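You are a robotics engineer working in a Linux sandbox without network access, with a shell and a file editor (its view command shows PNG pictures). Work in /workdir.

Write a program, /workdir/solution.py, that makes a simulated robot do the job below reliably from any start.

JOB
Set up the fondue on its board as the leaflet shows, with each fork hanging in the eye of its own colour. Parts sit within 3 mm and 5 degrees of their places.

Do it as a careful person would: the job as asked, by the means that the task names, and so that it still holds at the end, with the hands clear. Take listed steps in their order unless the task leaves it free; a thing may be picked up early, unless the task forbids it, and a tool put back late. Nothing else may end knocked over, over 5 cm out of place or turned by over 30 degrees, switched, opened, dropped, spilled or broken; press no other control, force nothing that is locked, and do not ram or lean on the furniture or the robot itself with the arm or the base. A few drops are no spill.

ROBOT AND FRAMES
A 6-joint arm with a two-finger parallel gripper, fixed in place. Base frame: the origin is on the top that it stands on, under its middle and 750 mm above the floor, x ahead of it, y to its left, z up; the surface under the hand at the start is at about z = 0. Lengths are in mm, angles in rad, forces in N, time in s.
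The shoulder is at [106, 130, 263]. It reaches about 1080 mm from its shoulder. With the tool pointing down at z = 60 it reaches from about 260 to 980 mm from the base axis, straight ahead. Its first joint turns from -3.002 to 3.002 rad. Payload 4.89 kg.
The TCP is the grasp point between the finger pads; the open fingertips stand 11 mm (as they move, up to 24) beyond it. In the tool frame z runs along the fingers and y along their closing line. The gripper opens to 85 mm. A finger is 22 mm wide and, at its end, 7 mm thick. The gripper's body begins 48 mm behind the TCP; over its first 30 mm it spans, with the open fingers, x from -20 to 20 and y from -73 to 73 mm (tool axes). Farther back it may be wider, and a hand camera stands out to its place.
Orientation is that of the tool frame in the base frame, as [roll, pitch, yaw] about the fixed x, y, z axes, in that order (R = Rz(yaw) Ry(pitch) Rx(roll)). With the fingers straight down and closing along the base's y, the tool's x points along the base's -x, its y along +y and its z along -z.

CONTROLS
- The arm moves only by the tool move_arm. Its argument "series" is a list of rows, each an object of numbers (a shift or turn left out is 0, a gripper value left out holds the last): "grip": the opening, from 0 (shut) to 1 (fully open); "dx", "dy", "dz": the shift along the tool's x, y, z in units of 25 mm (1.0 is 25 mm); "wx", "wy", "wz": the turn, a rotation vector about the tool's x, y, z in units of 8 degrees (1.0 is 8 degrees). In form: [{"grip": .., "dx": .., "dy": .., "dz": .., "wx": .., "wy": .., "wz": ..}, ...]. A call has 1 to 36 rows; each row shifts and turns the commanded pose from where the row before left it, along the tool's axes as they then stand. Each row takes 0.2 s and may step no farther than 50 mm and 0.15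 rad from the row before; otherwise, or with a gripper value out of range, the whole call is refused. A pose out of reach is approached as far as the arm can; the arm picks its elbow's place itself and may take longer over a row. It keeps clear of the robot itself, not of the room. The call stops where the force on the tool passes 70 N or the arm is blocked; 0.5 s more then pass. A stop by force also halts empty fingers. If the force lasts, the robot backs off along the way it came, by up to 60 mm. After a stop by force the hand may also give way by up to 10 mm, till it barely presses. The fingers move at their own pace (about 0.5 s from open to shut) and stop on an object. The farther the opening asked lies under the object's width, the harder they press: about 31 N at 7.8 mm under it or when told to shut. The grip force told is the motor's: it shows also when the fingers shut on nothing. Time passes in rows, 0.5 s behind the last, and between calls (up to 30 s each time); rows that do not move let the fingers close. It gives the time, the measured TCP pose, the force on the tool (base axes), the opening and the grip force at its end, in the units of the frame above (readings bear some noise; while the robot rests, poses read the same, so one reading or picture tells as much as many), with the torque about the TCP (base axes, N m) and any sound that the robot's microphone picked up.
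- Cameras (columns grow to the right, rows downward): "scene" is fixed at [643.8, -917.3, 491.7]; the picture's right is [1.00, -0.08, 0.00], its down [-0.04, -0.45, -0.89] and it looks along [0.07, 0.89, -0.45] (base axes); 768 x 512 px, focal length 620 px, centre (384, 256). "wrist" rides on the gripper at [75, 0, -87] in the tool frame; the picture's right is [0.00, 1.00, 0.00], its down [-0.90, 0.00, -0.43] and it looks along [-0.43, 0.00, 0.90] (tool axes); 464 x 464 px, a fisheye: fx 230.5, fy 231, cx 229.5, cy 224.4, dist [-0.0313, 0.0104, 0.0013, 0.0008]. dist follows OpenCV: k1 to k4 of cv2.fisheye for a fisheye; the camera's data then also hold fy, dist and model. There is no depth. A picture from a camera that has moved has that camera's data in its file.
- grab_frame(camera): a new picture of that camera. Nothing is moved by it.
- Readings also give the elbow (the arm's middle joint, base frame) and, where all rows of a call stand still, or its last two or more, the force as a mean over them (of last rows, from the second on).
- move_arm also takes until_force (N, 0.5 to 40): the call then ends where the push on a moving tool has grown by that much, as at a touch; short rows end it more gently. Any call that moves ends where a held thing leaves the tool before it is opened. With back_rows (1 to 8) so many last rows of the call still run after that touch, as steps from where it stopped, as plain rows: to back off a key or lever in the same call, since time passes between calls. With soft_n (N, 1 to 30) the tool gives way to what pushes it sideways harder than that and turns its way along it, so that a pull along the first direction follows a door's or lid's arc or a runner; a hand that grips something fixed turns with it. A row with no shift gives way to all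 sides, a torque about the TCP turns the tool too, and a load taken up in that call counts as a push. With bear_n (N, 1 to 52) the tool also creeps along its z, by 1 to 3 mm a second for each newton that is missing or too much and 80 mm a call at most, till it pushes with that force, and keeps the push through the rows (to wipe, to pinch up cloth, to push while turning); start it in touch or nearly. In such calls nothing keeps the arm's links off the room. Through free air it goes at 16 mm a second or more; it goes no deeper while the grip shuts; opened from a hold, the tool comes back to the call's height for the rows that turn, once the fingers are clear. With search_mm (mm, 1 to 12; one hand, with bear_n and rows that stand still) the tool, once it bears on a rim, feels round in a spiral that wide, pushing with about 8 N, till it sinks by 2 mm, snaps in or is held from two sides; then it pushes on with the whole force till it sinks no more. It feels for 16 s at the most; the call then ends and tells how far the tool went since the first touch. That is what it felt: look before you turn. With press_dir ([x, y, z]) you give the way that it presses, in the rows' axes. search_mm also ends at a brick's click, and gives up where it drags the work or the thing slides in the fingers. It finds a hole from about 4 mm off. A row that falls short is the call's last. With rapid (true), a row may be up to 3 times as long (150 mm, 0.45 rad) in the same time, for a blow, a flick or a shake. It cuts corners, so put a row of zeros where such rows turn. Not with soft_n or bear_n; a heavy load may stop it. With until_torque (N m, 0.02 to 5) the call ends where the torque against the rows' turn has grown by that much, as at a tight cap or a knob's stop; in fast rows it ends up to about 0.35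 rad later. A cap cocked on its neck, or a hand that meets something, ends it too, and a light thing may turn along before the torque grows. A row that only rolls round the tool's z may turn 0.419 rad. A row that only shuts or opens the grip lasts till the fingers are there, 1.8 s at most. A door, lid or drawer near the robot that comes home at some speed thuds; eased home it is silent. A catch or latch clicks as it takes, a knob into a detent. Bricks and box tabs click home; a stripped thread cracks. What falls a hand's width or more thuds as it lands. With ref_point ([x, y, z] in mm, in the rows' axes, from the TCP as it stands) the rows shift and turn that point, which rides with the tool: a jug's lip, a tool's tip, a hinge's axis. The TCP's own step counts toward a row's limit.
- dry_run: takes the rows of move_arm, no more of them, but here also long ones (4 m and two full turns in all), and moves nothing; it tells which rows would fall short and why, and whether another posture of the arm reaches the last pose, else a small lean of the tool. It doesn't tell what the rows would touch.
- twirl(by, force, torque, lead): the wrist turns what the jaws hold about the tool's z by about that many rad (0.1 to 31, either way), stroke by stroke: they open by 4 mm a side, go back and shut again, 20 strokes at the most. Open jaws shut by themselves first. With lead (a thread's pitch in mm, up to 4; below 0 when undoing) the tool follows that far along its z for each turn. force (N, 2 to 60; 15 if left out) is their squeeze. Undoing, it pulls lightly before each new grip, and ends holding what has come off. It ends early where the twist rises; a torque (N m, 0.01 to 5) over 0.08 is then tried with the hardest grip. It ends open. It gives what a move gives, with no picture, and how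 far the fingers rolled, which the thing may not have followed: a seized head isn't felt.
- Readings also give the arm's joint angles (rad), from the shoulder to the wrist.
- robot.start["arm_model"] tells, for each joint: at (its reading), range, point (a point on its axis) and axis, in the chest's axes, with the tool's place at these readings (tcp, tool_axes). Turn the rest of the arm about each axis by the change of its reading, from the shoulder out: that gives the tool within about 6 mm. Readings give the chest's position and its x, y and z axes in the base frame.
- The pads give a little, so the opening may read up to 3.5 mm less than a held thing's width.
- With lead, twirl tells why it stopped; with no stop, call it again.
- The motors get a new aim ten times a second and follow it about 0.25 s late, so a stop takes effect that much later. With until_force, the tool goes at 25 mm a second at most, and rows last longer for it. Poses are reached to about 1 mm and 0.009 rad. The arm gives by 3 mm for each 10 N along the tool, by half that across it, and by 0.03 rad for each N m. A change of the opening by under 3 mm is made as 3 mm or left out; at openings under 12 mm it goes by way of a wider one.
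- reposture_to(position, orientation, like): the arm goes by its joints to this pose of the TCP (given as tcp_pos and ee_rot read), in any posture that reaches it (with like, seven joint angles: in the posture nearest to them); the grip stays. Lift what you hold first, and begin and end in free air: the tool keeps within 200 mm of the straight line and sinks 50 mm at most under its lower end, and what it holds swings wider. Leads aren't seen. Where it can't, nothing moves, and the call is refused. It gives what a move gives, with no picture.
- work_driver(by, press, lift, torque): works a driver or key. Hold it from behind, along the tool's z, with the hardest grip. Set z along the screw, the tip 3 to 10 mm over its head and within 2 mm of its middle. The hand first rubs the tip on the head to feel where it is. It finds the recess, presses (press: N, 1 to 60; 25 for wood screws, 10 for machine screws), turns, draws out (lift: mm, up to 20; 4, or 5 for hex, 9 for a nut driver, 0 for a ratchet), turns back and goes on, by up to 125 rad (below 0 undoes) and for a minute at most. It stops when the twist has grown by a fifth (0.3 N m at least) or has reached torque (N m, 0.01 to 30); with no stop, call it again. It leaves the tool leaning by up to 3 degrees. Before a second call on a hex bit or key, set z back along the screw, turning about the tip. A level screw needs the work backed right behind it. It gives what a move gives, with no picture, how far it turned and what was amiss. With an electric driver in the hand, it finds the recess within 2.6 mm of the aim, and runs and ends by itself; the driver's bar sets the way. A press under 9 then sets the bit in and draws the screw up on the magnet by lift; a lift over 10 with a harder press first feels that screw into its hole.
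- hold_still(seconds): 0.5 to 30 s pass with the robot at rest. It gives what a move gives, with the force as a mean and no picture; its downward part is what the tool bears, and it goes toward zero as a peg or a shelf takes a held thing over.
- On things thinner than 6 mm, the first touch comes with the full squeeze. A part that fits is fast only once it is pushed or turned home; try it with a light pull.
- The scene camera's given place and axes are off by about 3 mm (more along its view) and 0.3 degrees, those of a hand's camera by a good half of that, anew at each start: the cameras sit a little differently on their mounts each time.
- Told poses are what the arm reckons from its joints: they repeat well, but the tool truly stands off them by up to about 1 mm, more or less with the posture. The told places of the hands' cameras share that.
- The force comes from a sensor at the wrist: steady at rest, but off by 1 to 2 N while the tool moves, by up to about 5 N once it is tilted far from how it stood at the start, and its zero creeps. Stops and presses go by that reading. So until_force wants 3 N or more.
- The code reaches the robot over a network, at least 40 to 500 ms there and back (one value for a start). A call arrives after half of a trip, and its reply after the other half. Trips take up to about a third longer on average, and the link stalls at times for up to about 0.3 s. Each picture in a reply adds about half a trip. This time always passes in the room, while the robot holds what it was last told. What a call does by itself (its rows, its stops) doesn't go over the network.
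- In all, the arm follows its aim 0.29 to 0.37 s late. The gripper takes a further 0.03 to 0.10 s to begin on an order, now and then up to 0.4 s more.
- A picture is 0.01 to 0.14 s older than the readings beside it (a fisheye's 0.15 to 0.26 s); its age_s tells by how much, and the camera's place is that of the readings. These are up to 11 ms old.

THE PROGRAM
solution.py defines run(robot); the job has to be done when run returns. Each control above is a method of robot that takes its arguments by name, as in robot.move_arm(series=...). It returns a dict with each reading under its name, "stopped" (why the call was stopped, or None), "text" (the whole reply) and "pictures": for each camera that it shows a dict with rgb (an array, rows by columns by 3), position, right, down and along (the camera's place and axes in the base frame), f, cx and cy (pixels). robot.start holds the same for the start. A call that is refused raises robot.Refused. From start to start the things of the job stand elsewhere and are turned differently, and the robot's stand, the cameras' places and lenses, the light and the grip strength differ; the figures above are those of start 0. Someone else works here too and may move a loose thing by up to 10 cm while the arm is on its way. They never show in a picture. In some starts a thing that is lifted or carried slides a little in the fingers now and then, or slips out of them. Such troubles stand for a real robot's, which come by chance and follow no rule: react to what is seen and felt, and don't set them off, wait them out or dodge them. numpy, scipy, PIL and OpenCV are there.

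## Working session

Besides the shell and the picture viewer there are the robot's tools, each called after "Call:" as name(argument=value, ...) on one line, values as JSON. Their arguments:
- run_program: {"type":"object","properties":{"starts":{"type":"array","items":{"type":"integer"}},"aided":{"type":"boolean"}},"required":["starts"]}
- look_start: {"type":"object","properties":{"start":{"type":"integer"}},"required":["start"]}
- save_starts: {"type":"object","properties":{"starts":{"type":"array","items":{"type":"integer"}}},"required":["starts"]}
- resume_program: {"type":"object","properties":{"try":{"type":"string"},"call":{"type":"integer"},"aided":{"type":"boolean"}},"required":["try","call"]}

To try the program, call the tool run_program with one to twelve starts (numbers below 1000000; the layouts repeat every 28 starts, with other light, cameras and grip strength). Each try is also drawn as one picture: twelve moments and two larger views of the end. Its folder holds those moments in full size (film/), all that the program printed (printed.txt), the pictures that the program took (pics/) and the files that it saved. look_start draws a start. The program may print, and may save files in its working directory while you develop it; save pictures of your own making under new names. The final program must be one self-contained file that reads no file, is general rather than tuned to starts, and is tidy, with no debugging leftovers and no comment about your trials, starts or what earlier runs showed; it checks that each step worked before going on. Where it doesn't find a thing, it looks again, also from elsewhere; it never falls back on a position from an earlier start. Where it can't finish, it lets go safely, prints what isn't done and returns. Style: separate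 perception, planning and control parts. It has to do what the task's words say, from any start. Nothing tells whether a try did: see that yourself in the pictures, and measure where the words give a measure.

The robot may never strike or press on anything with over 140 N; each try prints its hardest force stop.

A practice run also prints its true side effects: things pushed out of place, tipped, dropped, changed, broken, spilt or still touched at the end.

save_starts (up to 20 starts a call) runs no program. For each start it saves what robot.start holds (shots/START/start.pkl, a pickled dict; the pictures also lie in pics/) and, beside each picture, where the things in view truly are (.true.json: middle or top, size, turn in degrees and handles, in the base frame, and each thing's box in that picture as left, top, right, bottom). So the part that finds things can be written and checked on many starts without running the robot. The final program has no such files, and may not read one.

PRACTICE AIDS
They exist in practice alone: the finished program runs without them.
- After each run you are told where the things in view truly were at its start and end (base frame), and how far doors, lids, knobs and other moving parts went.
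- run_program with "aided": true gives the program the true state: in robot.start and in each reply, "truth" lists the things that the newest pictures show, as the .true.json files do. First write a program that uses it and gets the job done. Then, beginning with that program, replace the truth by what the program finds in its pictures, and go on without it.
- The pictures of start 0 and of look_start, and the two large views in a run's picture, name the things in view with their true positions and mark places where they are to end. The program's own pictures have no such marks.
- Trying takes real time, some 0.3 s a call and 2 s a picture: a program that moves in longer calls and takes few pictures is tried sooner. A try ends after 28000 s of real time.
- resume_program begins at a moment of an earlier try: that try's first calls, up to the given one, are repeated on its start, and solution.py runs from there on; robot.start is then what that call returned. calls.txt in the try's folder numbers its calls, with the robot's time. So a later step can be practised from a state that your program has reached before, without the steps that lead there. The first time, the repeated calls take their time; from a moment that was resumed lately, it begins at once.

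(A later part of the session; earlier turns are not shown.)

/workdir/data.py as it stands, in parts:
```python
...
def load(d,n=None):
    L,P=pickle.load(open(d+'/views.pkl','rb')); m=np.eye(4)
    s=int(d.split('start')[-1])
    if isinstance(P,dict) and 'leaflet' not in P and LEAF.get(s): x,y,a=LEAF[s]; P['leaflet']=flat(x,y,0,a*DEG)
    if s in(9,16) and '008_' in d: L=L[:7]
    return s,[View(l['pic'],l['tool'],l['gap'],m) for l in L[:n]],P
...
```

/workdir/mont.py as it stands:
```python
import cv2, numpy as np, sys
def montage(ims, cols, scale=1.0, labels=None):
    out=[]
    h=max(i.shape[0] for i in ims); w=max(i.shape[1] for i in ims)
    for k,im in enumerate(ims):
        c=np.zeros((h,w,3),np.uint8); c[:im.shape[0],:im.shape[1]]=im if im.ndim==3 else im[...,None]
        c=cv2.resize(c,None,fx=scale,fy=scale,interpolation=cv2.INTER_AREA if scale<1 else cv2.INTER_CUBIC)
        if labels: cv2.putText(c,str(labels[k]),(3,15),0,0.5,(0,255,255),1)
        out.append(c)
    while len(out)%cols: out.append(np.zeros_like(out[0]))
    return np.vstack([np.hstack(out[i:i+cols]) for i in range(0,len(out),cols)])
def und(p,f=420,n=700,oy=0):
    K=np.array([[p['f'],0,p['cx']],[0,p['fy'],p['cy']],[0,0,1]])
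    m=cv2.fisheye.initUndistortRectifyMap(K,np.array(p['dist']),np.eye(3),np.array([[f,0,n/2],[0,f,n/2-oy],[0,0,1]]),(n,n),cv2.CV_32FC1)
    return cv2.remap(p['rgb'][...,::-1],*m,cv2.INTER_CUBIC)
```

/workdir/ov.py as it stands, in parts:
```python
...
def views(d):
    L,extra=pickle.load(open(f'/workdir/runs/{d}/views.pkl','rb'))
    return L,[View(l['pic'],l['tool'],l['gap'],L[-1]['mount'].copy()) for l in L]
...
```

```bash
cd /workdir && cat src/c2_find.py; sed -n 60,252p src/e2_grasp.py
```

```text
# ======================================================================================
# Perception: finding things
# ======================================================================================

class Floorplan:
    """What several views show, laid on level planes and seen from above."""

    def __init__(self, views, low, high, cell):
        self.views, self.low, self.cell = views, np.array(low[:2], float), cell
        self.size = tuple(int(n) for n in 4 * np.ceil((np.array(high[:2]) - self.low) / cell / 4))
        self.maps = {}

    def layers(self, z):
        """Each view with the pixel and the weight of each cell of the plane at this height."""
        x, y = np.meshgrid(*(self.low[i] + self.cell * (np.arange(0, self.size[i], 4) + 1.5) for i in (0, 1)))
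        points = np.stack([x, y, np.full_like(x, z)], -1)
        for view in self.views:
            sight = view.camera[:3, 3] - points
            weight = np.clip(sight[..., 2], 0, None) * 400 ** 3 / np.linalg.norm(sight, axis=-1) ** 4
            pixels = cv2.resize(view.project(points).astype(np.float32), self.size)
            weight = cv2.resize(weight.astype(np.float32), self.size)
            yield view, pixels, weight * view.sample(view.look("free"), pixels)

    def blend(self, key, z, draw, unseen):
        if (key, z) not in self.maps:
            total, weights = 0.004 * unseen, 0.004
            for view, pixels, weight in self.layers(z):
                total, weights = total + weight * draw(view, pixels), weights + weight
            self.maps[key, z] = total / weights
        return self.maps[key, z]

    def look(self, name, z):
        return self.blend(name, z, lambda view, pixels: view.sample(view.look(name), pixels), 0.3)

    def slope(self, cue, either, z):
        """The cue's gradient as complex numbers of size up to one; their angle is doubled where the sign is free."""
        def draw(view, pixels):
            image = cv2.GaussianBlur(view.sample(view.rgb @ np.float32(cue), pixels), (0, 0), 0.7)
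            g = (cv2.Sobel(image, cv2.CV_32F, 1, 0) + 1j * cv2.Sobel(image, cv2.CV_32F, 0, 1)) / 8
            return g * g / (np.abs(g) ** 2 + 36) if either else -g / np.sqrt(np.abs(g) ** 2 + 36)
        return self.blend((tuple(cue), either), z, draw, 0.0)

    def gather(self, image, offsets, weights):
        """For each cell, the weighted sum of the image at these offsets from it."""
        cells = np.round(offsets / self.cell).astype(int)
        pad = np.abs(cells).max()
        image, total = np.pad(image, pad, mode="edge"), 0
        for (i, j), weight in zip(cells + pad, weights):
            total = total + weight * image[j:j + self.size[1], i:i + self.size[0]]
        return total


def circle(*radii):
    return np.vstack([r * heading(np.arange(n) * TURN / n)[:, :2] for r in radii for n in [int(min(r, 14)) + 4]])


def lattice(xs, ys):
    return np.array([(x, y) for x in xs for y in ys], float)


def on_leaflet(look, up, *across):
    _, y, z = carry(LEAFLET_FACE, (0, up, 0))
    return look, round(z), lattice(across, [y])


def fork_signs(colour):
    return [(colour, 0, lattice(range(-58, -5, 8), [-2, 2])),
            ("not " + colour, 0, lattice(range(-58, -5, 16), [-14, 14])),
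            ("not " + colour, 0, lattice([-76, 10], [-3, 3]))]


# What a thing shows from above: kinds of surface, each at a height and at points round the thing's origin.
SIGNS = {
    "fondue board": [("wood", 16, lattice(range(-135, 136, 45), [-78, -30, 30, 78])),
                     ("not wood", 16, lattice(range(-120, 121, 40), [-108, 108])),
                     ("not wood", 16, lattice([-168, 168], range(-60, 61, 30)))],
    "leaflet": [on_leaflet("red", -81, -123, -114, -105, 73, 91), on_leaflet("wood", -108, -122, -70, 103, 127),
                on_leaflet("pale", -95, -178, -25, 0, 25, 178), on_leaflet("wood", 56, -140, -85, -25, 20, 78, 163),
                on_leaflet("pale", 8, -185, -105, -10, 85, 190)],
    "burner cup": [("grey", 24, circle(12, 24)), ("pale", 0, circle(42))],
    "fuel tin": [("blue", 40, circle(6, 15)), ("not blue", 40, circle(32))],
    "flame ring": [("yellow", 16, circle(16, 24)), ("not yellow", 16, circle(4, 37))],
    "snuffer": [("dark", 27, circle(3)), ("not dark", 9, circle(16)), ("grey", 9, circle(16))],
    "iron stand": [("dark", 85, circle(55)), ("grey", 85, circle(55)), ("not dark", 85, circle(34, 74))],
    "fondue pot": [("red", 70, circle(68)), ("not red", 70, circle(25, 55))],
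    "pot lid": [("red", 12, circle(35, 50, 64)), ("not red", 12, circle(82)), ("not red", 36, circle(5))],
    **{f"{colour} fork": fork_signs(colour) for colour in COLOURS},
}
TOPPLED_SIGNS = {
    "fuel tin": [("blue", 19, circle(10)), ("not blue", 19, lattice([-31, 31], [0])),
                 ("not blue", -10, circle(1)), ("not blue", 52, circle(1))],
    "snuffer": [("dark", 23, circle(4)), ("not dark", 23, lattice([-15, 15], [0])), ("not dark", 40, circle(1))],
    "iron stand": [("dark", 80, circle(55)), ("dark", 20, LEGS), ("not dark", 20, circle(20))],
}
# Spots on the parts themselves, which tell them from other round things, and one end from the other.
SKINS = {
    "burner cup": [("grey", 2.7, circle(8, 16))],
    "fuel tin": [("blue", 39.5, circle(6, 13)), ("not blue", 0.5, circle(6, 13)), ("blue", 14, circle(22.8))],
    "flame ring": [("yellow", 8, circle(27))],
    "snuffer": [("dark", 29.5, circle(4)), ("grey", 29.5, circle(4)), ("grey", 7.5, circle(16))],
    "fondue pot": [("red", 69, lattice(range(96, 125, 7), [-2, 2]))],
}
TURN_STEPS = {"fondue board": np.arange(0, 180, 4) * DEG, "leaflet": np.arange(0, 360, 4) * DEG,
              **{f"{colour} fork": np.arange(0, 180, 7.5) * DEG for colour in COLOURS}}


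def at_height(points, z):
    return np.column_stack([points, np.full(len(points), z)])


def sign_score(plan, signs, T):
    """For each cell, how well the signs show if their thing's pose T is shifted there."""
    score = 1.0
    for look, height, points in signs:
        placed = carry(T, at_height(points, height))
        levels, weights = 2 * np.round(placed[:, 2] / 2), np.full(len(points), np.float32(1 / len(points)))
        share = sum(plan.gather(plan.look(look.split()[-1], z), placed[levels == z, :2], weights)
                    for z in np.unique(levels))
        score = score * (0.03 + 0.97 * (1 - share if look.startswith("not") else share))
    return score


def rim_score(plan, shape, z):
    """How well the shape's level, upward-facing rims lie on edges."""
    e = shape.outline[(shape.outline["girth"] == 0) & (shape.outline["cap"][:, 2] > 0) & ~shape.outline["crease"]]
    kinds = np.column_stack([e["cue"], e["either"], e["at"][:, 2]])
    total = 0
    for kind in np.unique(kinds, axis=0):
        group = e[(kinds == kind).all(1)]
        out = (group["wall"][:, 0] - 1j * group["wall"][:, 1]).astype(np.complex64)
        total = total + plan.gather(plan.slope(kind[:3], bool(kind[3]), z + kind[4]), group["at"][:, :2],
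                                    out ** 2 if kind[3] else out).real
    return np.maximum(total / len(e), 0)


def peaks(plan, score, blur, count):
    """The place and the cell of each of the highest scores."""
    score = cv2.GaussianBlur(score, (0, 0), blur)
    for _ in range(count):
        j, i = np.unravel_index(score.argmax(), score.shape)
        yield plan.low + plan.cell * np.array([i, j]), (j, i)
        cv2.circle(score, (int(i), int(j)), int(35 / plan.cell), 0, -1)


def candidates(plan, name, z):
    """The likeliest (x, y, yaw) of a thing whose origin is at this height."""
    best, best_yaw = np.zeros(plan.size[::-1]), np.zeros(plan.size[::-1])
    for yaw in TURN_STEPS.get(name, [0.0]):
        score = sign_score(plan, SIGNS[name], flat(0, 0, z, yaw))
        best_yaw[score > best] = yaw
        best = np.maximum(best, score)
    if name not in TURN_STEPS:
        best = np.sqrt(best) * rim_score(plan, SHAPES[name], z)
    return [(*place, best_yaw[cell]) for place, cell in peaks(plan, best, 1.2 if name in TURN_STEPS else 0.5, 5)]


def best_views(views, point, count=4):
    """The nearest of the views that have this point in sight."""
    seeing = [view for view in views if view.sees(np.array([point]))[0]]
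    return sorted(seeing, key=lambda view: np.linalg.norm(view.camera[:3, 3] - point))[:count]


def fits_at(views, world, name, x, y, z, yaw):
    """Fits of a thing that begin at a candidate; they try the turns that the signs leave open."""
    shape, others = world.shapes[name], world.solids(name)
    views = best_views(views, np.array([x, y, z + 20]), 6 if name in (BOARD, "leaflet") else 4)
    if name in FORKS:
        guesses = [lying(x, y, z, yaw), lying(*((x, y, z) - FORK_HANDLE * heading(yaw)), yaw + np.pi)]
    elif name == BOARD:
        guesses = [flat(x, y, z, yaw), flat(x, y, z, yaw + np.pi)]
    elif name in KEYED:
        guesses = [best_turned(views, shape, fit_pose(views, shape, flat(x, y, z), others=others).pose, others)]
    else:
        guesses = [flat(x, y, z, yaw)]
    return [fit_pose(views, shape, guess, others=others) for guess in guesses]


def can_rest(world, name, T):
    """Whether a part at this pose would be neither inside the table or another thing, nor up in the air."""
    if name not in PARTS:
        return True
    shape = world.shapes[name]
    centres = carry(T, shape.balls[:, :3])
    inside = nearest(world.solids(name, "fork rest"), centres) < 0.15 * shape.balls[:, 3]
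    return inside.mean() <= 0.1 and -4 < shape.bottom(T) < (np.inf if world.is_over_board(centres.mean(0)) else 15)


def skin_match(views, world, name, T):
    """One if the thing's surfaces look right at this pose; it is halved for each that doesn't."""
    solids, match = world.shapes[name].solids_at(T) + world.solids(name), 1.0
    for look, height, points in SKINS.get(name, []):
        spots = carry(T, at_height(points, height))
        seen = [value for view in views for value in view.look_at(look.split()[-1], spots)[view.sees(spots, solids)]]
        if len(seen) > 4:
            shown = ramp(np.mean(seen), 0.03, 0.25)
            match *= 1 - 0.5 * (shown if look.startswith("not") else 1 - shown)
    return match


def vetted(fits, views, world, name):
    """Those of the fits in which the thing can rest, weighed by their looks and by how much of them is seen."""
    def weight(fit):
        return ramp(fit.points, 0, 120) * skin_match(best_views(views, fit.pose[:3, 3], 5), world, name, fit.pose)

    return best_first(Fit(fit.pose, fit.support * weight(fit), fit.points)
                      for fit in fits if can_rest(world, name, fit.pose))


def find(plan, world, name, levels=(0.0,)):
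    """Fits of a thing that stands at one of these heights in the floorplan; the best come first."""
    fits = [fit for z in levels for x, y, yaw in candidates(plan, name, z)
            for fit in fits_at(plan.views, world, name, x, y, z, yaw)]
    return vetted(fits, plan.views, world, name)


def find_askew(views, world, name, T):
    """Fits of a part that rests near this pose with one side up on something; the best come first."""
    views, shape, others = best_views(views, T[:3, 3] + 20 * Z, 5), world.shapes[name], world.solids(name)
    frame = flat(*T[:3, 3], yaw_of(T))
    axes = (X, -X) if name in FORKS else heading(np.arange(8) * 45 * DEG)
    guesses = [frame @ shift(z=rise) @ spin(axis, lean * DEG) @ inverse(frame) @ T
               for axis in axes for lean, rise in ((8, 4), (18, 10))]
    fits = [fit_pose(views, shape, guess, ASKEW, others=others, reaches=(7, 5, 4, 3, 2, 1.5, 1.5)) for guess in guesses]
    return vetted(fits, views, world, name)


def find_toppled(plan, world, name):
    """Fits of a part that lies on its side or upside down; the best come first."""
    if name not in TOPPLING:
        return []
    shape, others, fits = world.shapes[name], world.solids(name), []

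    def near(T):
        return best_views(plan.views, T[:3, 3], 5)

    for tilt, z in product(TOPPLING[name].tilts, (0, BOARD_TOP)):
        turned = [flat(0, 0, z, yaw) @ tilted(name, tilt) for yaw in np.arange(0, 360, 15) * DEG]
        guesses = [shift(*place) @ T for T in turned
                   for place, _ in peaks(plan, sign_score(plan, TOPPLED_SIGNS[name], T), 1.0, 5)]
        rough = [slide_onto_edges(near(T), shape, T, others) for T in guesses if can_rest(world, name, T)]
        fits += [fit_pose(near(fit.pose), shape, fit.pose, freedom, others=others)
                 for fit in vetted(rough, plan.views, world, name)[:5] for freedom in (ON_TABLE, ASKEW)]
    return vetted(fits, plan.views, world, name)


def find_anyhow(plan, world, name, levels, maybe_toppled):
    """As find, but a part that doesn't show clearly may also rest askew, or lie toppled."""
    fits = find(plan, world, name, levels)
    merit = fits[0].merit if fits else 0
    if name not in PARTS or merit > CLEAR or len(plan.views) < 2:
        return fits
    odd = [askew for fit in fits[:2] for askew in find_askew(plan.views, world, name, fit.pose)]
    if maybe_toppled and merit < SURE:
        odd += find_toppled(plan, world, name)
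    return best_first(fits + [fit for fit in odd if fit.merit > 1.25 * merit])


def is_plain(name, fits):
    """Whether the best of these fits stands flat, with no rival at another place or height."""
    rivals = [fit for fit in fits if np.linalg.norm((fit.pose - fits[0].pose)[:3, 3]) > 4]
    return not is_askew(name, fits[0].pose) and all(fit.merit < 0.8 * fits[0].merit for fit in rivals)


def read_eye_colours(views, board):
    """The colours of the board's eyes, in their order along it."""
    score = np.zeros((len(EYES), len(COLOURS)))
    for i, eye in enumerate(EYES):
        points = carry(board, eye + at_height(circle(9.5), -2))
        for view in views:
            score[i] += [np.sum(view.look_at(colour, points) * view.sees(points)) for colour in COLOURS]
    return [COLOURS[k] for k in linear_sum_assignment(score, maximize=True)[1]]
    """A toppled part is swung up about the fingers' closing line, and drops onto its foot from a small tilt.

    A part that lies upside down is first put on its side."""
    radius, width, height = PARTS[name].radius, TOPPLING[name].width, TOPPLING[name].height
    swings = [*product((30, 45, 60, 75), (0,) if radius else (0, 15, 30)), *product((120, 135, 150), (90,))]
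    return [Hold(shift(x, 0, height) @ spin(X, -lean * DEG) @ hand_down(side * 90 * DEG)
                 @ shift(z=reach - fingertip(width)), width, 24, 0.03 * tilt + 0.15 * (9 - reach), False,
                 release=tilted(name, tilt))
            for (lean, tilt), x, side, reach in product(swings, {radius, -radius}, (-1, 1), (9, 4, -1))]


def holds(name, T):
    part = PARTS[name]
    if name in FORKS:
        return fork_holds()
    if is_toppled(name, T):
        return righting_holds(name)
    if not part.radius:
        found = [Hold(shift(z=part.height) @ pinch(part.width, lean * DEG), part.width, 22, 0.04 * abs(lean))
                 for lean in (0, 15, -15, 25, -25, 32, 38, 45)]
        return found + far_cup_holds() if name == "burner cup" else found
    if SHAPES[name].symmetry == 3:
        places = [(0.0, angle) for angle in (0, 30, 60)]
    else:
        places = [(0.8 * abs(np.sin(angle * DEG)), angle) for angle in range(60, 301, 30)]
    return [Hold(spin(Z, angle * DEG) @ flat(part.radius, 0, part.height, side * 90 * DEG)
                 @ pinch(part.width, lean * DEG), part.width, 28, cost + 0.06 * abs(lean))
            for cost, angle in places for side in (-1, 1) for lean in (0, 15, -15)]


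def like_poses(name, T, on_table=False):
    """The poses in which the part looks the same as at T, or, on the table, takes up the same room."""
    symmetry = SHAPES[name].symmetry
    count = 60 if name in FORKS or not symmetry or (on_table and symmetry > 1) else symmetry
    return np.array([T @ spin(Z, k * TURN / count) for k in range(count)])


def stance_costs(clearance, tools, hold, rise):
    """For each tool pose, the posture and what it costs to come and go along the tool's axis and from above."""
    kin, above = clearance.kin, tools.copy()
    above[:, 2, 3] += rise
    stations = [tools, tools @ shift(z=-BACK_OFF / 2), tools @ shift(z=-BACK_OFF), (tools + above) / 2, above]
    q = np.array([kin.solve(T) for T in stations])
    slack = kin.slack(q).min(0)
    corners = np.vstack([pad_corners(hold.width), pad_corners(hold.width + hold.play)])
    lowest = (tools[:, 2, :3] @ corners.T).min(1) + tools[:, 2, 3]
    usable = (slack > JOINT_SLACK) & (lowest > 1) & (np.nan_to_num(np.abs(q - q[0])).max((0, 2)) < 1.0)
    spare = np.full(len(tools), -1.0)
    if usable.any():
        spare[usable] = clearance(q[:, usable].reshape(-1, 6), hold.width + hold.play).reshape(len(q), -1).min(0)
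    cost = 2.0 * ramp(spare, 12, 0) + 1.5 * ramp(slack, 0.3, 0) + 0.1 * np.abs(q[0, :, 5])
    return q[0], np.where(spare >= 0, cost, np.inf)


@dataclass
class Transfer:
    cost: float
    name: str
    hold: Hold
    source: np.ndarray
    spot: np.ndarray | None  # a free spot on the table, or None for the part's seat


def target_costs(kin, world, name, hold, spot):
    """The poses in which the part can be let go in its seat or at a spot, with the arm's postures and their costs."""
    place = world.seat(name) if spot is None else spot
    targets = like_poses(name, place, spot is not None) @ hold.release
    clearance = Clearance(kin, world.with_poses({name: place}).solids(), grasping=True)
    puts = targets @ hold.tool
    q, cost = stance_costs(clearance, puts, hold, PARTS[name].hover if spot is None else LIFT)
    return targets, q, cost + 6 * np.abs(puts[:, 2, 1])


class Transfers:
    """The ways to take a part from where it is and to put it elsewhere."""

    def __init__(self, kin, world, name, seating_only=False):
        self.kin, self.world, self.name = kin, world, name
        self.sources, self.takes = like_poses(name, world.poses[name]), []
        clearance = Clearance(kin, world.solids(), grasping=True)
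        for hold in holds(name, world.poses[name]):
            if hold.seats or not seating_only:
                q, cost = stance_costs(clearance, self.sources @ hold.entry, hold, LIFT)
                if np.isfinite(cost).any():
                    self.takes.append((hold, q, hold.cost + cost + 6 * np.abs((self.sources @ hold.tool)[:, 2, 1])))

    def to(self, spot):
        """Transfers to a spot on the table, or to the part's seat (None); the best come first."""
        found = []
        for hold, q_take, take_cost in self.takes:
            if hold.seats or spot is not None:
                _, q_put, put_cost = target_costs(self.kin, self.world, self.name, hold, spot)
                travel = np.nan_to_num(np.abs(q_take[:, None] - q_put)).max(-1)
                best = (take_cost[:, None] + put_cost + 0.15 * travel).min(1)
                found += [Transfer(best[i], self.name, hold, self.sources[i], spot)
                          for i in np.argsort(best)[:3] if np.isfinite(best[i])]
        return sorted(found, key=lambda transfer: transfer.cost)


def plan_targets(kin, world, name, hold, spot, q_now):
    """The poses in which a part that is in the hand can be seated or set down; the best come first."""
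    targets, q, cost = target_costs(kin, world, name, hold, spot)
    cost = cost + 0.15 * np.nan_to_num(np.abs(q - q_now)).max(-1)
    return [targets[i] for i in np.argsort(cost) if np.isfinite(cost[i])]


def free_spots(world, name, count=10):
    """Poses on the table, within easy reach, where the part would be well clear of everything else."""
    balls, solids = SHAPES[name].balls, world.solids(name) + world.hazards(name) + ROBOT_PLATE
    spots = []
    for x, y in lattice(range(100, 900, 25), range(-700, 500, 25)):
        if 330 < np.hypot(x, y) < 800:
            if name in FORKS:
                spots += [lying(x, y, FORK_RADIUS, np.arctan2(y, x) + a * DEG) for a in (0, 45, -45, 90)]
            else:
                spots.append(flat(x, y, 0, yaw_of(world.poses[name])))
    centres = np.array([carry(T, balls[:, :3]) for T in spots])
    room = nearest(solids, centres) - balls[:, 3]
    room = np.minimum(room, world.depth_on_table(centres) - balls[:, 3] + 25).min(1)
    merit = np.minimum(room, 70) - 0.05 * np.linalg.norm(centres.mean(1) - world.poses[name][:3, 3], axis=1)
    chosen = []
    for i in np.argsort(-merit):
        if room[i] > 24 and len(chosen) < count and all(np.abs(centres[i] - centres[k]).max() > 70 for k in chosen):
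            chosen.append(i)
    return [spots[i] for i in chosen]


def price(transfers):
    return transfers[0].cost if transfers else np.inf


def plan_parking(kin, world, name):
    """Transfers that bring the part to a free spot."""
    return min(map(Transfers(kin, world, name).to, free_spots(world, name)), key=price, default=[])


def plan_clearing(kin, world, name):
    """Transfers that bring a neighbour out of the hand's way to the part, and the price of that detour."""
    loose = sorted((other for other in PARTS if other in world.poses and other not in (name, *world.seated)),
                   key=lambda other: np.linalg.norm((world.poses[other] - world.poses[name])[:3, 3]))[:2]
    for blockers in (loose[:1], loose[1:], loose):
        cleared = world.with_poses(dict.fromkeys(blockers))
        if blockers and Transfers(kin, cleared, name).takes:
            neighbour = Transfers(kin, world, blockers[0])
            for spot in free_spots(world, blockers[0]):
                aside = neighbour.to(spot)
                after = aside and Transfers(kin, cleared.with_poses({blockers[0]: spot}), name).takes
                if after:
                    least = min(cost.min() for _, _, cost in after)
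                    return 2 * DETOUR_PRICE * len(blockers) + price(aside) + least, aside
    return np.inf, []


def plan_move(kin, world, name):
    """Transfers that seat the part, or else that bring it, or a neighbour in the hand's way, to a free spot.

    Gives them with the price of all that it takes to seat the part."""
    ways = Transfers(kin, world, name)
    best = [] if is_askew(name, world.poses[name]) else ways.to(None)
    best_price = price(best)
    if best_price < DETOUR_PRICE + 2:
        return best_price, best
    for rank, spot in enumerate(free_spots(world, name, 50)):
        if rank >= 10 and best_price < (DETOUR_PRICE + 3 if name in FORKS else np.inf):
            break
        first = ways.to(spot)
        if DETOUR_PRICE + price(first) < best_price:
            second = Transfers(kin, world.with_poses({name: spot}), name, seating_only=True).to(None)
            if DETOUR_PRICE + price(first) + price(second) < best_price:
                best, best_price = first, DETOUR_PRICE + price(first) + price(second)
    return (best_price, best) if best else plan_clearing(kin, world, name)


LEAFLET_GRIPS = [LEAFLET_FACE @ shift(0, 140, -2) @ spin(X, 90 * DEG) @ spin(Z, turn) for turn in (0, np.pi)]


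def plan_leaflet_shift(kin, world, name, home, present_price):
    """A pose of the leaflet near its home that lets the outstretched arm get at the part, if that is worth it."""
    if present_price < 5:
        return None
    free_price = plan_move(kin, world.with_poses({"leaflet": None}), name)[0]
    if not free_price + 2 < present_price:
        return None
    others = world.solids("leaflet") + ROBOT_PLATE
    foot = at_height(lattice(range(-210, 211, 30), (-96, 0, 96)), 10)
    best, best_price = None, present_price - 1
    for back, turn in ((25, 0), (15, -8), (15, 8), (20, -13), (20, 13), (30, -18), (30, 18)):
        T = home @ flat(0, back, 0, turn * DEG)
        if best_price > free_price + 0.05 * abs(turn) and nearest(others, carry(T, foot)).min() > 15:
            shifted_price = plan_move(kin, world.with_poses({"leaflet": T}), name)[0] + 0.05 * abs(turn)
            if shifted_price < best_price:
                best, best_price = T, shifted_price
    return best
```

```bash
cd /workdir && grep -n -E "pot|stand|board_is" runs/034_start2018/events.txt | cut -c1-150 | head -70; python3 - <<'E'
import pickle,numpy as np
L,_=pickle.load(open('runs/034_start2018/views.pkl','rb'))
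last=None
for i,l in enumerate(L):
    t={x['name']:(x['centre'],x['yaw'],x['tilt']) for x in (l['truth'] or []) if x['name'] in('fondue board','pot lid','fondue pot','iron stand')}
    if i>38 and any(last.get(k)!=v for k,v in t.items()): print(i,l['held'],t)
    last={**(last or {}),**t}
E
```

```text
6:18 105s identify pot lid True err -0.9,1.4,0.8 tilt 0
7:18 105s identify fondue pot True err -1.1,0.8,-0.1 tilt 0
8:18 105s identify iron stand True err 0.4,0.6,0.2 tilt 0
20:31 222s board_is_there fondue board True 0.79/350 err -0.5,0.6,0.5 tilt 0
26:35 265s board_is_there fondue board True 0.80/302 err -0.5,0.6,0.5 tilt 0
32:39 306s board_is_there fondue board True 0.82/388 err -0.5,0.6,0.5 tilt 0
38:43 354s board_is_there fondue board True 0.75/412 err -0.5,0.6,0.5 tilt 0
41:44 376s approach  iron stand cost 0.2 lean 0 w 19.4 seat
42:45 377s measure iron stand 0.83/190 err 0.2,0.9,0.3 tilt 0
43:46 381s measure iron stand 0.77/370 err 0.1,1.0,0.6 tilt 0
44:47 400s board_is_there fondue board True 0.72/224 err -0.5,0.6,0.5 tilt 0
45:47 415s lower iron stand -0.7 err -0.4,0.7,0.5 tilt 0
46:47 415s is_home iron stand True err -0.4,0.7,0.5 tilt 0
47:50 438s approach  fondue pot cost 1.1 lean 0 w 6 seat
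48:51 439s measure fondue pot 0.77/142 err -0.3,0.7,0.1 tilt 0
49:52 443s measure fondue pot 0.72/283 err -0.4,0.5,0.4 tilt 0
50:53 460s board_is_there fondue board True 0.71/94 err -0.5,0.6,0.5 tilt 0
51:53 472s lower fondue pot -0.1 err -0.7,0.5,-0.7 tilt 1
52:53 472s is_home fondue pot True err -0.7,0.5,-0.7 tilt 1
53:54 482s approach  pot lid cost 2.3 lean 45 w 25.5 seat
54:55 483s measure pot lid 0.80/101 err -0.6,0.8,0.8 tilt 0
55:56 487s measure pot lid 0.78/182 err -0.5,0.8,0.7 tilt 0
56:57 506s board_is_there fondue board True 0.00/2 err -0.5,0.6,0.5 tilt 0
57:57 517s lower pot lid -0.7 err 0.0,-0.2,-0.1 tilt 0
58:57 517s is_home pot lid True err 0.0,-0.2,-0.1 tilt 0
59:58 527s approach  red fork cost 0.5 lean 25 w 14 spot [ 675. -275.]
67:64 595s board_is_there fondue board True 0.82/369 err -0.5,0.6,0.5 tilt 0
77:88 758s board_is_there fondue board True 0.83/370 err -0.5,0.6,0.5 tilt 0
108:98 961s board_is_there fondue board True 0.82/372 err -0.5,0.6,0.5 tilt 0
129:107 1112s board_is_there fondue board True 0.83/369 err -0.5,0.6,0.5 tilt 0
135:109 1152s approach  yellow fork cost 0.8 lean 25 w 3.5 spot [ 375. -375.]
143:115 1221s board_is_there fondue board True 0.69/374 err -0.5,0.6,0.5 tilt 0
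150:117 1280s approach  green fork cost 0.3 lean 35 w 14 spot [ 375. -375.]
158:123 1349s board_is_there fondue board True 0.73/528 err -0.5,0.6,0.5 tilt 0
161:125 1385s approach  blue fork cost 0.4 lean 35 w 14 spot [ 375. -375.]
169:131 1455s board_is_there fondue board True 0.66/656 err -0.5,0.6,0.5 tilt 0
172:136 1499s board_is_there fondue board True 0.59/468 err -0.5,0.6,0.5 tilt 0
173:136 1499s board_is_there fondue board True 0.57/794 err -0.5,0.6,0.5 tilt 0
174:136 1499s board_is_there fondue board True 0.55/709 err -0.5,0.6,0.5 tilt 0
178:136 1499s fit_in_seat iron stand 0.20/88 err 0.4,1.4,0.1 tilt 0
179:136 1499s fit_in_seat iron stand 0.20/88 err 0.4,1.4,0.1 tilt 0
180:136 1499s fit_in_seat fondue pot 0.00/91 err 1.4,2.9,0.0 tilt 0
47 iron stand {'fondue board': ([432.0, -208.0, 68.0], -5.0, 0), 'iron stand': ([373.0, -204.0, 147.0], -124.0, 0), 'fondue pot': ([850.0, -136.0, 36.0], 103.0, 0), 'pot lid': ([207.0, -82.0, 20.0], 13.0, 0)}
48 None {'fondue board': ([432.0, -208.0, 68.0], -5.0, 0), 'iron stand': ([373.0, -203.0, 61.0], -125.0, 0), 'fondue pot': ([850.0, -136.0, 36.0], 103.0, 0), 'pot lid': ([207.0, -82.0, 20.0], 13.0, 0)}
53 fondue pot {'fondue board': ([432.0, -208.0, 68.0], -5.0, 0), 'iron stand': ([373.0, -203.0, 61.0], -125.0, 0), 'fondue pot': ([371.0, -232.0, 177.0], -5.0, 1), 'pot lid': ([207.0, -82.0, 20.0], 13.0, 0)}
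54 None {'fondue board': ([432.0, -208.0, 68.0], -5.0, 0), 'iron stand': ([373.0, -203.0, 61.0], -125.0, 0), 'fondue pot': ([369.0, -234.0, 133.0], -5.0, 0), 'pot lid': ([207.0, -82.0, 20.0], 13.0, 0)}
57 pot lid {'fondue board': ([432.0, -208.0, 68.0], -5.0, 0), 'iron stand': ([373.0, -203.0, 61.0], -125.0, 0), 'fondue pot': ([369.0, -234.0, 133.0], -5.0, 0), 'pot lid': ([372.0, -204.0, 224.0], -51.0, 0)}
58 None {'fondue board': ([432.0, -208.0, 68.0], -5.0, 0), 'iron stand': ([373.0, -203.0, 61.0], -125.0, 0), 'fondue pot': ([369.0, -234.0, 133.0], -5.0, 0), 'pot lid': ([372.0, -204.0, 182.0], -51.0, 0)}
117 None {'fondue board': ([432.0, -208.0, 68.0], -5.0, 0), 'iron stand': ([372.0, -204.0, 61.0], -125.0, 0), 'fondue pot': ([368.0, -234.0, 133.0], -5.0, 0), 'pot lid': ([370.0, -205.0, 182.0], -51.0, 0)}
```

```bash
cd /workdir && awk '$1>=114 && $1<=117' runs/034_start2018/sends.txt | cut -c1-175; awk '$1>=114 && $1<=118' runs/034_start2018/events.txt | cut -c1-150; python3 - <<'E'
from ov import *
L,_=pickle.load(open('runs/034_start2018/views.pkl','rb'))
for i in range(113,120):
    l=L[i]; print(i,l['clock'],l['held'],l['tool'][:3,3].round(),l['tool'][:3,2].round(2),[ (x['name'],x['centre']) for x in l['truth'] if x['name'] in('pot lid','fondue pot','iron stand')])
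cv2.imwrite('v/a.png',montage([np.ascontiguousarray(L[i]['pic']['rgb'][...,::-1]) for i in (114,115,116,117)],4,1.0,['114','115','116','117']))
E
```

```text
114 1202.6 n10 p[ 348.  -371.9   28.9] off[-0.5 -0.2  0.3] 0.4 f[-0.5 -0.5  1.2] t[-0.03, 0.04, 0.01] gap 28.8 0.1 
114 1204.2 n3 p[ 347.9 -372.    28.4] off[-0.1 -0.1 -0.5] 0.0 f[-0.6 -1.   2. ] t[-0.01, 0.07, 0.01] gap 14.0 42.4 
114 1206.0 n5 p[ 348.  -371.9   58. ] off[ 0.1  0.1 -0.4] 0.0 f[ 0.2 -0.4  0.5] t[-0.04, 0.1, -0.02] gap 14.0 42.3 
114 1218.3 n36 p[ 514.3 -201.6  302.5] off[ 1.3 -0.9  0.5] 0.3 f[-0.4  1.6  2.1] t[0.1, 0.05, 0.07] gap 14.0 41.6 
114 1219.5 n2 p[ 545.5 -215.7  301.1] off[-0.2 -0.3 -0.2] 0.4 f[-0.6  1.4  1.4] t[0.05, 0.01, 0.09] gap 14.0 41.7 
115 1223.2 n7 p[ 546.  -214.8  300.2] off[0.3 0.1 0.5] 0.1 f[-0.8  2.1  1.3] t[0.01, 0.0, 0.1] gap 14.0 41.9 
115 1225.6 n8 p[ 546.  -214.9  279.7] off[ 0.3 -0.  -0.1] 0.4 f[-0.4  1.5  2.1] t[0.15, 0.07, 0.07] gap 14.0 42.0 
115 1226.8 n2 p[ 546.  -215.   279.6] off[ 0.3 -0.1 -0.2] 0.3 f[-0.8  2.   1.5] t[0.03, 0.03, 0.11] gap 14.0 42.0 
115 1228.1 n2 p[ 545.2 -215.7  279.6] off[-0.5 -0.8 -0.2] 0.3 f[-0.8  1.3  1.5] t[0.1, 0.03, 0.12] gap 14.0 41.9 
115 1229.3 n2 p[ 545.8 -214.9  280.1] off[ 0.1 -0.   0.3] 0.3 f[-0.8  1.9  1.7] t[0.07, 0.02, 0.1] gap 14.0 41.8 
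115 1231.0 n12 p[ 545.5 -214.8  271.1] off[-0.2  0.1 31.3] 0.5 f[-0.5  1.   2.6] t[-0.01, -0.03, 0.13] gap 14.0 41.5 stopped in row 6: the force on the tool changed by as much
115 1233.9 n4 p[ 545.5 -214.7  283.7] off[-0.2  0.2 -0.1] 0.4 f[-0.3  1.6  0.6] t[-0.03, 0.04, 0.04] gap 14.0 41.7 
115 1235.3 n3 p[ 546.5 -218.9  283.5] off[ 0.2  0.5 -0. ] 0.4 f[-0.7  2.1  1.7] t[0.08, 0.03, 0.09] gap 14.0 41.8 
115 1236.7 n3 p[ 545.9 -219.7  280. ] off[-0.4 -0.3  0.2] 0.4 f[-0.3  1.9  1. ] t[-0.02, 0.05, 0.05] gap 14.0 41.7 
115 1238.0 n2 p[ 546.3 -218.9  280.1] off[0.  0.5 0.3] 0.3 f[-0.2  1.7  1.5] t[0.06, 0.05, 0.05] gap 14.0 42.1 
115 1239.8 n12 p[ 546.4 -219.2  269.1] off[ 0.1  0.2 29.3] 0.6 f[-0.5  0.7  3. ] t[-0.01, -0.05, 0.14] gap 14.0 41.5 stopped in row 6: the force on the tool changed by as much
115 1242.9 n5 p[ 547.  -219.5  283.9] off[ 0.7 -0.1  0.1] 0.3 f[-0.7  1.7  1. ] t[0.01, 0.01, 0.08] gap 14.0 41.7 
115 1244.5 n4 p[ 545.1 -210.5  283.4] off[ 0.  -0.1 -0.4] 0.3 f[-0.9  1.3  0.9] t[0.04, -0.02, 0.12] gap 14.0 41.2 
115 1245.9 n3 p[ 544.9 -210.8  280.1] off[-0.2 -0.4  0.3] 0.3 f[-0.6  1.7  1.2] t[0.03, 0.03, 0.09] gap 14.0 41.8 
115 1247.1 n2 p[ 545.  -210.8  280.2] off[-0.1 -0.4  0.4] 0.2 f[-0.4  2.   1.2] t[0.0, 0.03, 0.06] gap 14.0 41.5 
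115 1248.4 n2 p[ 545.  -210.9  279.2] off[-0.1 -0.5 -0.6] 0.2 f[-0.5  1.5  1.4] t[0.08, 0.04, 0.09] gap 14.0 41.8 
115 1249.6 n2 p[ 545.6 -209.7  279.8] off[ 0.5  0.7 -0. ] 0.3 f[-0.6  1.4  0.9] t[0.01, 0.02, 0.09] gap 14.0 41.4 
115 1252.8 n12 p[ 544.3 -209.5  240.6] off[-0.8  0.9  0.8] 0.3 f[-1.   1.3  1.1] t[0.06, 0.0, 0.16] gap 14.0 42.0 
116 1260.7 n23 p[ 546.1 -213.1  161.7] off[0.5 0.9 7.9] 0.7 f[-3.9  2.   3.5] t[0.07, 0.13, 0.03] gap 14.0 41.4 stopped in row 23: the arm was blocked (forearm on something ou
116 1263.5 n3 p[ 546.7 -212.7  162.8] off[0.5 0.2 0.4] 0.2 f[-1.   1.8  1.9] t[0.1, 0.03, 0.1] gap 23.7 0.1 
116 1265.8 n7 p[ 537.1 -140.8  204.4] off[-0.3 -0.6 -1.9] 0.2 f[-0.5  1.5  1.7] t[0.09, 0.02, 0.05] gap 23.7 0.1 
117 1280.1 n31 p[ 156.4 -392.5  111.8] off[-0.6 -0.2  0.6] 0.2 f[-1.2  1.7 -0.6] t[-0.13, -0.02, 0.19] gap 29.5 0.0 
114 1199s measure yellow fork 0.68/220 err -0.1,1.3,0.1 tilt 90
115 1221s board_is_there fondue board True 0.69/374 err -0.5,0.6,0.5 tilt 0
115 1232s lower yellow fork 109.5 err -0.3,-0.1,0.0 tilt 0
115 1232s is_home yellow fork False err -0.3,-0.1,0.0 tilt 0
115 1241s lower yellow fork 107.4 err -0.3,-0.1,0.0 tilt 0
115 1241s is_home yellow fork False err -0.3,-0.1,0.0 tilt 0
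115 1254s lower yellow fork 78.9 err -0.3,-0.1,0.0 tilt 0
115 1254s is_home yellow fork True err -0.3,-0.1,0.0 tilt 0
117 1280s approach  green fork cost 0.3 lean 35 w 14 spot [ 375. -375.]
118 1281s measure green fork 0.52/91 err -0.6,1.0,0.1 tilt 90
113 1195.0 None [ 299. -372.   98.] [ 0.57  0.   -0.82] [('iron stand', [373.0, -203.0, 61.0]), ('fondue pot', [369.0, -234.0, 133.0]), ('pot lid', [372.0, -204.0, 182.0])]
114 1199.2 None [ 324. -372.   63.] [ 0.58  0.   -0.82] [('iron stand', [373.0, -203.0, 61.0]), ('fondue pot', [369.0, -234.0, 133.0]), ('pot lid', [372.0, -204.0, 182.0])]
115 1220.6 yellow fork [ 545. -216.  301.] [ 0.11 -0.81 -0.58] [('iron stand', [373.0, -203.0, 61.0]), ('fondue pot', [369.0, -234.0, 133.0]), ('pot lid', [372.0, -204.0, 182.0])]
116 1255.2 yellow fork [ 544. -210.  241.] [ 0.11 -0.85 -0.51] [('iron stand', [373.0, -203.0, 61.0]), ('fondue pot', [369.0, -234.0, 133.0]), ('pot lid', [372.0, -204.0, 182.0])]
117 1266.9 None [ 537. -141.  205.] [ 0.11 -0.85 -0.51] [('iron stand', [372.0, -204.0, 61.0]), ('fondue pot', [368.0, -234.0, 133.0]), ('pot lid', [370.0, -205.0, 182.0])]
118 1281.2 None [ 156. -392.  112.] [-0.57  0.06 -0.82] [('iron stand', [372.0, -204.0, 61.0]), ('fondue pot', [368.0, -234.0, 133.0]), ('pot lid', [370.0, -205.0, 182.0])]
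119 1285.5 None [ 133. -392.   75.] [-0.57  0.08 -0.82] [('iron stand', [372.0, -204.0, 61.0]), ('fondue pot', [368.0, -234.0, 133.0]), ('pot lid', [370.0, -205.0, 182.0])]
```

View /workdir/v/a.png

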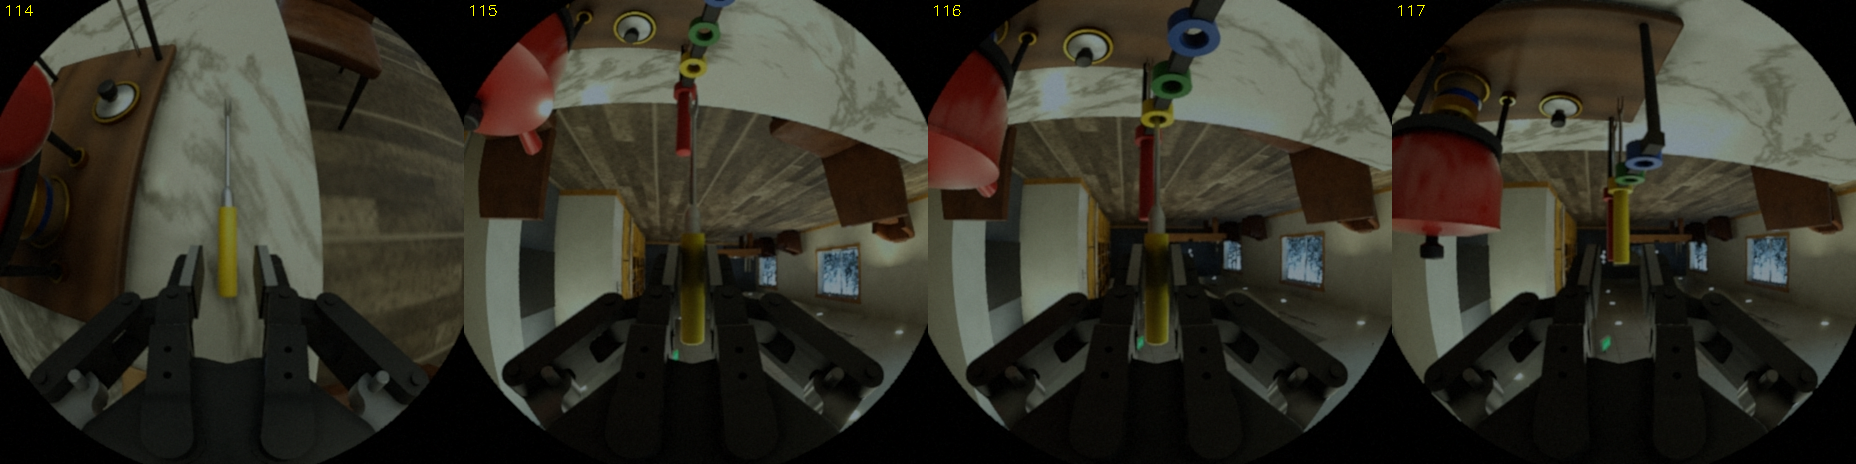

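```bash
cd /workdir && cat src/d_kin.py src/e_route.py
```

```text
# ======================================================================================
# Planning: kinematics and clearance
# ======================================================================================

class Kinematics:
    """Closed-form kinematics of the arm, for many postures at once."""

    def __init__(self, start):
        model = start["arm_model"]
        at, points = np.array(model["at"]), np.array(model["point"])
        side, reach = heading(at[0] + np.pi / 2), np.array(model["axis"][5])

        def in_plane(v):
            return np.linalg.norm(v - side * (v @ side))

        self.base = points[0] + start["chest position"]
        self.upper = in_plane(points[3] - points[1])
        self.fore = in_plane(points[4] - points[3])
        self.offset = (points[5] - points[0]) @ side
        self.link = abs((points[6] - points[5]) @ reach)
        self.tool = (model["tcp"] - points[5]) @ model["axis"][6]
        self.limits = np.delete(np.array(model["range"]), 2, axis=0)

    def links(self, q):
        """For postures (n, 6): the sideways axis, elbow, three wrist points and tool poses."""
        q = np.atleast_2d(q)
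        out, side = heading(q[:, 0]), heading(q[:, 0] + np.pi / 2)

        def raised(angle):
            return np.sin(angle)[:, None] * out + np.cos(angle)[:, None] * Z

        pitch = q[:, 1] + q[:, 2] - q[:, 3]
        link = raised(pitch + np.pi / 2)
        elbow = self.base + self.upper * raised(q[:, 1])
        first = elbow + self.fore * raised(q[:, 1] + q[:, 2])
        second = first + self.offset * side
        third = second + self.link * link
        z = np.cos(q[:, 4:5]) * side - np.sin(q[:, 4:5]) * raised(pitch)
        x = -np.cos(q[:, 5:6]) * link - np.sin(q[:, 5:6]) * np.cross(z, link)
        T = np.tile(np.eye(4), (len(q), 1, 1))
        T[:, :3] = np.stack([x, np.cross(z, x), z, third + self.tool * z], -1)
        return side, elbow, first, second, third, T

    def forward(self, q):
        return self.links(q)[-1]

    def solve(self, T):
        """Postures for poses (n, 4, 4), with the elbow up and the wrist bent as at the start; NaN where none is."""
        T = np.asarray(T).reshape(-1, 4, 4)
        x, z = T[:, :3, 0], T[:, :3, 2]
        centre = T[:, :3, 3] - self.tool * z - self.base
        with np.errstate(invalid="ignore", divide="ignore"):
            q1 = np.arctan2(centre[:, 1], centre[:, 0]) - np.arcsin(self.offset / np.hypot(*centre[:, :2].T))
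            out, side = heading(q1), heading(q1 + np.pi / 2)
            q5 = np.arccos(np.sum(side * z, 1))
            pitch = np.arctan2(-np.sum(z * out, 1), -z[:, 2])
            link = np.cos(pitch)[:, None] * out - np.sin(pitch)[:, None] * Z
            first = centre - self.link * link
            a, b = np.sum(first * out, 1), first[:, 2]
            q3 = np.arccos((a * a + b * b - self.upper ** 2 - self.fore ** 2) / (2 * self.upper * self.fore))
        q2 = np.arctan2(a, b) - np.arctan2(self.fore * np.sin(q3), self.upper + self.fore * np.cos(q3))
        q6 = np.arctan2(-np.sum(x * np.cross(z, link), 1), -np.sum(x * link, 1))
        middle = self.limits.mean(1)
        return middle + wrap(np.stack([q1, q2, q3, q2 + q3 - pitch, q5, q6], 1) - middle)

    def slack(self, q):
        """The angle left to the nearest joint limit or stretched-out posture."""
        room = np.minimum(q - self.limits[:, 0], self.limits[:, 1] - q)
        room[..., 2] = np.minimum(room[..., 2], q[..., 2] - 0.10)
        return np.nan_to_num(np.minimum(room.min(-1), np.abs(q[..., 4]) - 0.25), nan=-1.0)


def finger_balls(gap):
    """Balls (x, y, z, radius) in the tool frame that cover the finger pads."""
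    tip = fingertip(gap)
    return np.array([(x, s * (gap / 2 + 4), tip - back, 5) for s in (-1, 1) for x in (-6.5, 6.5)
                     for back in (5, 15, 26)])


def hand_balls(gap):
    """Balls that cover the finger links, the gripper's body and its camera."""
    tip = fingertip(gap)
    balls = [(0, 0, z, 40) for z in (-105, -130, -155)] + [(81, 0, -98, 22), (54, 0, -114, 18), (-30, 0, -105, 22)]
    for s in (-1, 1):
        balls += [(x, s * (gap / 2 + 8), tip - 36, 9) for x in (-6, 6)]
        balls += [(0, s * (gap / 2 + 10), tip - 53, 18), (0, s * (36 + gap / 4), -62, 19), (0, s * 18, -70, 24),
                  (0, s * (42 + gap / 5), -86, 14)]
    return np.array(balls, float)


ROBOT_PLATE = [Box(ORIGIN, (-125, -218, 55), (152, 115, 104)), Tube(ORIGIN, 105, 0, 60)]
ROBOT_COLUMNS = [Tube(shift(60), 76, 100, 200), Tube(shift(60), 62, 200, 330), Tube(shift(-85, -175), 50, 100, 1200)]


def segment_distance(points, a, b):
    """Distances of points (n, m, 3) from the segments a to b (n, 3)."""
    ab = (b - a)[:, None]
    p = points - a[:, None]
    t = np.clip(np.sum(p * ab, -1) / np.sum(ab * ab, -1), 0, 1)
    return np.linalg.norm(p - t[..., None] * ab, axis=-1)


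class Clearance:
    """How far the arm, the hand and a load stay beyond their safe distances from everything."""
    ARM_MARGINS = np.array([24, 26, 13])  # upper arm, forearm, wrist
    HAND_MARGIN, LOAD_MARGIN, PLATE_MARGIN, SELF_MARGIN = 5, 12, 14, 30

    def __init__(self, kinematics, solids, grasping=False):
        """For grasping, the pads may come down to the table and close to other things."""
        self.kin, self.solids, self.grasping = kinematics, list(solids), grasping

    def arm_balls(self, q):
        """Centres and radii of balls that cover the upper arm, the forearm and the wrist, and which link each is on."""
        side, elbow, first, second, third, T = self.kin.links(q)
        base, link, z = self.kin.base, unit(third - second), T[:, :3, 2]
        balls = [(base + (elbow - base) * t + 138 * side, 52, 0) for t in np.arange(0.3, 1, 0.1)]
        balls += [(elbow + side * d, 58, 0) for d in (0, 45, 90, 135, 160)]
        balls += [(elbow + (first - elbow) * t + 7 * side, 42, 1) for t in np.arange(0.13, 0.98, 0.07)]
        balls += [(first + side * d, 42, 2) for d in (-13, 15, 43, 71, 100)]
        balls += [(second + link * d, 42, 2) for d in (-20, 8, 36, 64)]
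        balls += [(third + z * d, 42, 2) for d in (-20, 6, 32, 58)]
        centres, radii, links = zip(*balls)
        return np.stack(centres, 1), np.array(radii, float), np.array(links), (side, elbow, first, T)

    def __call__(self, q, gap, load=None):
        """The least spare distance for each of the postures q; below zero is too close."""
        arm, arm_radii, links, (side, elbow, first, T) = self.arm_balls(q)
        groups = [(hand_balls(gap), self.HAND_MARGIN), (finger_balls(gap), 1 if self.grasping else 10)]
        if load is not None:
            groups.append((load, self.LOAD_MARGIN))
        local = np.vstack([balls for balls, _ in groups])
        riding = np.einsum("nij,mj->nmi", T[:, :3, :3], local[:, :3]) + T[:, None, :3, 3]
        centres, radii = np.concatenate([arm, riding], 1), np.r_[arm_radii, local[:, 3]]
        margins = np.concatenate([self.ARM_MARGINS[links]] + [np.full(len(g), m) for g, m in groups])
        links = np.r_[links, np.full(len(local), 3)]
        is_pad = margins == 1

        things = np.where(is_pad, centres[..., 2] + 40, centres[..., 2])
        low = centres[..., 2] - radii < 340
        things[low] = np.minimum(things[low], nearest(self.solids, centres[low]))
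        spare = (things - radii - margins) * np.where(is_pad, 5, 1)

        base = np.broadcast_to(self.kin.base, side.shape)
        plate = nearest(ROBOT_PLATE, centres) - self.PLATE_MARGIN
        column = np.minimum(nearest(ROBOT_COLUMNS, centres), segment_distance(centres, base, base + 140 * side) - 62)
        upper = segment_distance(centres, base + 138 * side, elbow + 138 * side) - 52
        fore = segment_distance(centres, elbow + 7 * side, first + 7 * side) - 42
        itself = np.min([np.where(links > k, distance, np.inf) for k, distance in enumerate((column, upper, fore))], 0)
        itself -= np.where(margins == self.LOAD_MARGIN, self.LOAD_MARGIN, self.SELF_MARGIN)
        return np.minimum(spare, np.minimum(plate, itself) - radii).min(1)


# ======================================================================================
# Planning: routes
# ======================================================================================

JOINT_SLACK, MAX_LEGS = 0.04, 6000


def between(corners, pace=0.04):
    """Postures along the straight lines in joint space through these corners."""
    legs = [np.linspace(a, b, int(np.abs(b - a).max() / pace) + 2)[1:] for a, b in zip(corners, corners[1:])]
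    return np.vstack([corners[0], *legs])


def straight(A, B, pace=4.0):
    """Poses along the straight line from A to B."""
    d = difference(A, B)
    count = int(max(np.linalg.norm(d[:3]), 300 * np.linalg.norm(d[3:])) / pace) + 2
    return np.array([A @ step(d * t) for t in np.linspace(0, 1, count)])


def waypoints(kin, start, goal, upright):
    """Postures over and round the direct way from start to goal."""
    tools = []
    for share in np.linspace(0, 1, 5):
        q = start + share * (goal - start)
        T = kin.forward(q)[0]
        if upright is not None:
            T = pose(T[:3, 3], swing(T[:3, :3] @ upright, Z)[:3, :3] @ T[:3, :3])
        out = unit((T[:3, 3] - kin.base) * (1, 1, 0))
        heights = [T[2, 3]] + [z for z in (110, 160, 220, 290, 360, 440) if z > T[2, 3] + 20]
        draws = [d * out for d in (0, -60, 60, -150, 150)]
        if share in (0, 1):
            draws += [-30 * out, 30 * out, 70 * np.cross(Z, out), 70 * np.cross(out, Z)]
        tools += [moved(T, (z - T[2, 3]) * Z + draw) for z in heights for draw in draws]
        if upright is None:
            tools.append(kin.forward(np.r_[q[0], 0.1, 1.65, 1.75, np.pi / 2, q[5]])[0])
    q = kin.solve(np.array(tools))
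    return q[kin.slack(q) > JOINT_SLACK]


def plan_route(clearance, start, goal, gap, load=None, upright=None, widening=0.15):
    """Postures from start to goal that keep clear of everything, or None.

    Upright is a direction in the tool frame that has to keep pointing up."""
    kin, ends = clearance.kin, np.array([start, goal])
    end_places, end_spare = kin.forward(ends)[:, :3, 3], clearance(ends, gap, load) - 1

    def penalties(q):
        """At its ends a route may be as tight as they are; from there it has to widen, by so much per mm."""
        tools = kin.forward(q)
        eased = (end_spare + widening * np.linalg.norm(tools[:, None, :3, 3] - end_places, axis=-1)).min(1)
        spare = clearance(q, gap, load)
        fine = spare > np.minimum(eased, 1) - 2
        if upright is not None:
            fine &= tools[:, 2, :3] @ upright > min(np.cos(15 * DEG), kin.forward(start)[0, 2, :3] @ upright - 0.03)
        return np.where(fine, 2 * np.maximum(np.minimum(eased, 18) - spare, 0) ** 2, np.inf)

    nodes = waypoints(kin, start, goal, upright)
    nodes = np.vstack([ends, nodes[np.isfinite(penalties(nodes))]]) if len(nodes) else ends
    places = kin.forward(nodes)[:, :3, 3]
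    costs = 30 + np.linalg.norm(places[:, None] - places, axis=-1) + 60 * np.abs(nodes[:, None] - nodes).max(-1)
    checked = set()
    while len(checked) < MAX_LEGS:
        total, before = dijkstra(costs, indices=0, return_predecessors=True)
        if np.isinf(total[1]):
            break
        stops = [1]
        while stops[0]:
            stops.insert(0, before[stops[0]])
        fresh = [leg for leg in zip(stops, stops[1:]) if leg not in checked]
        if not fresh:
            return between(nodes[stops])
        for a, b in fresh:
            farthest = np.linalg.norm(places[[a, b], :2], axis=1).max()
            costs[a, b] += penalties(between(nodes[[a, b]], 22 / max(farthest, 500))).max()
        checked.update(fresh)
    return None


CAMERA_IN_TOOL = pose((75, 0, -87)) @ spin(Y, -25.4 * DEG)


def looking_at(target, distance, yaw, slant):
    """The tool pose whose camera looks at target, toward yaw and slanted this much from straight down."""
    camera = moved(hand_down(yaw, -slant), target) @ shift(z=-distance)
    return camera @ inverse(CAMERA_IN_TOOL)
```

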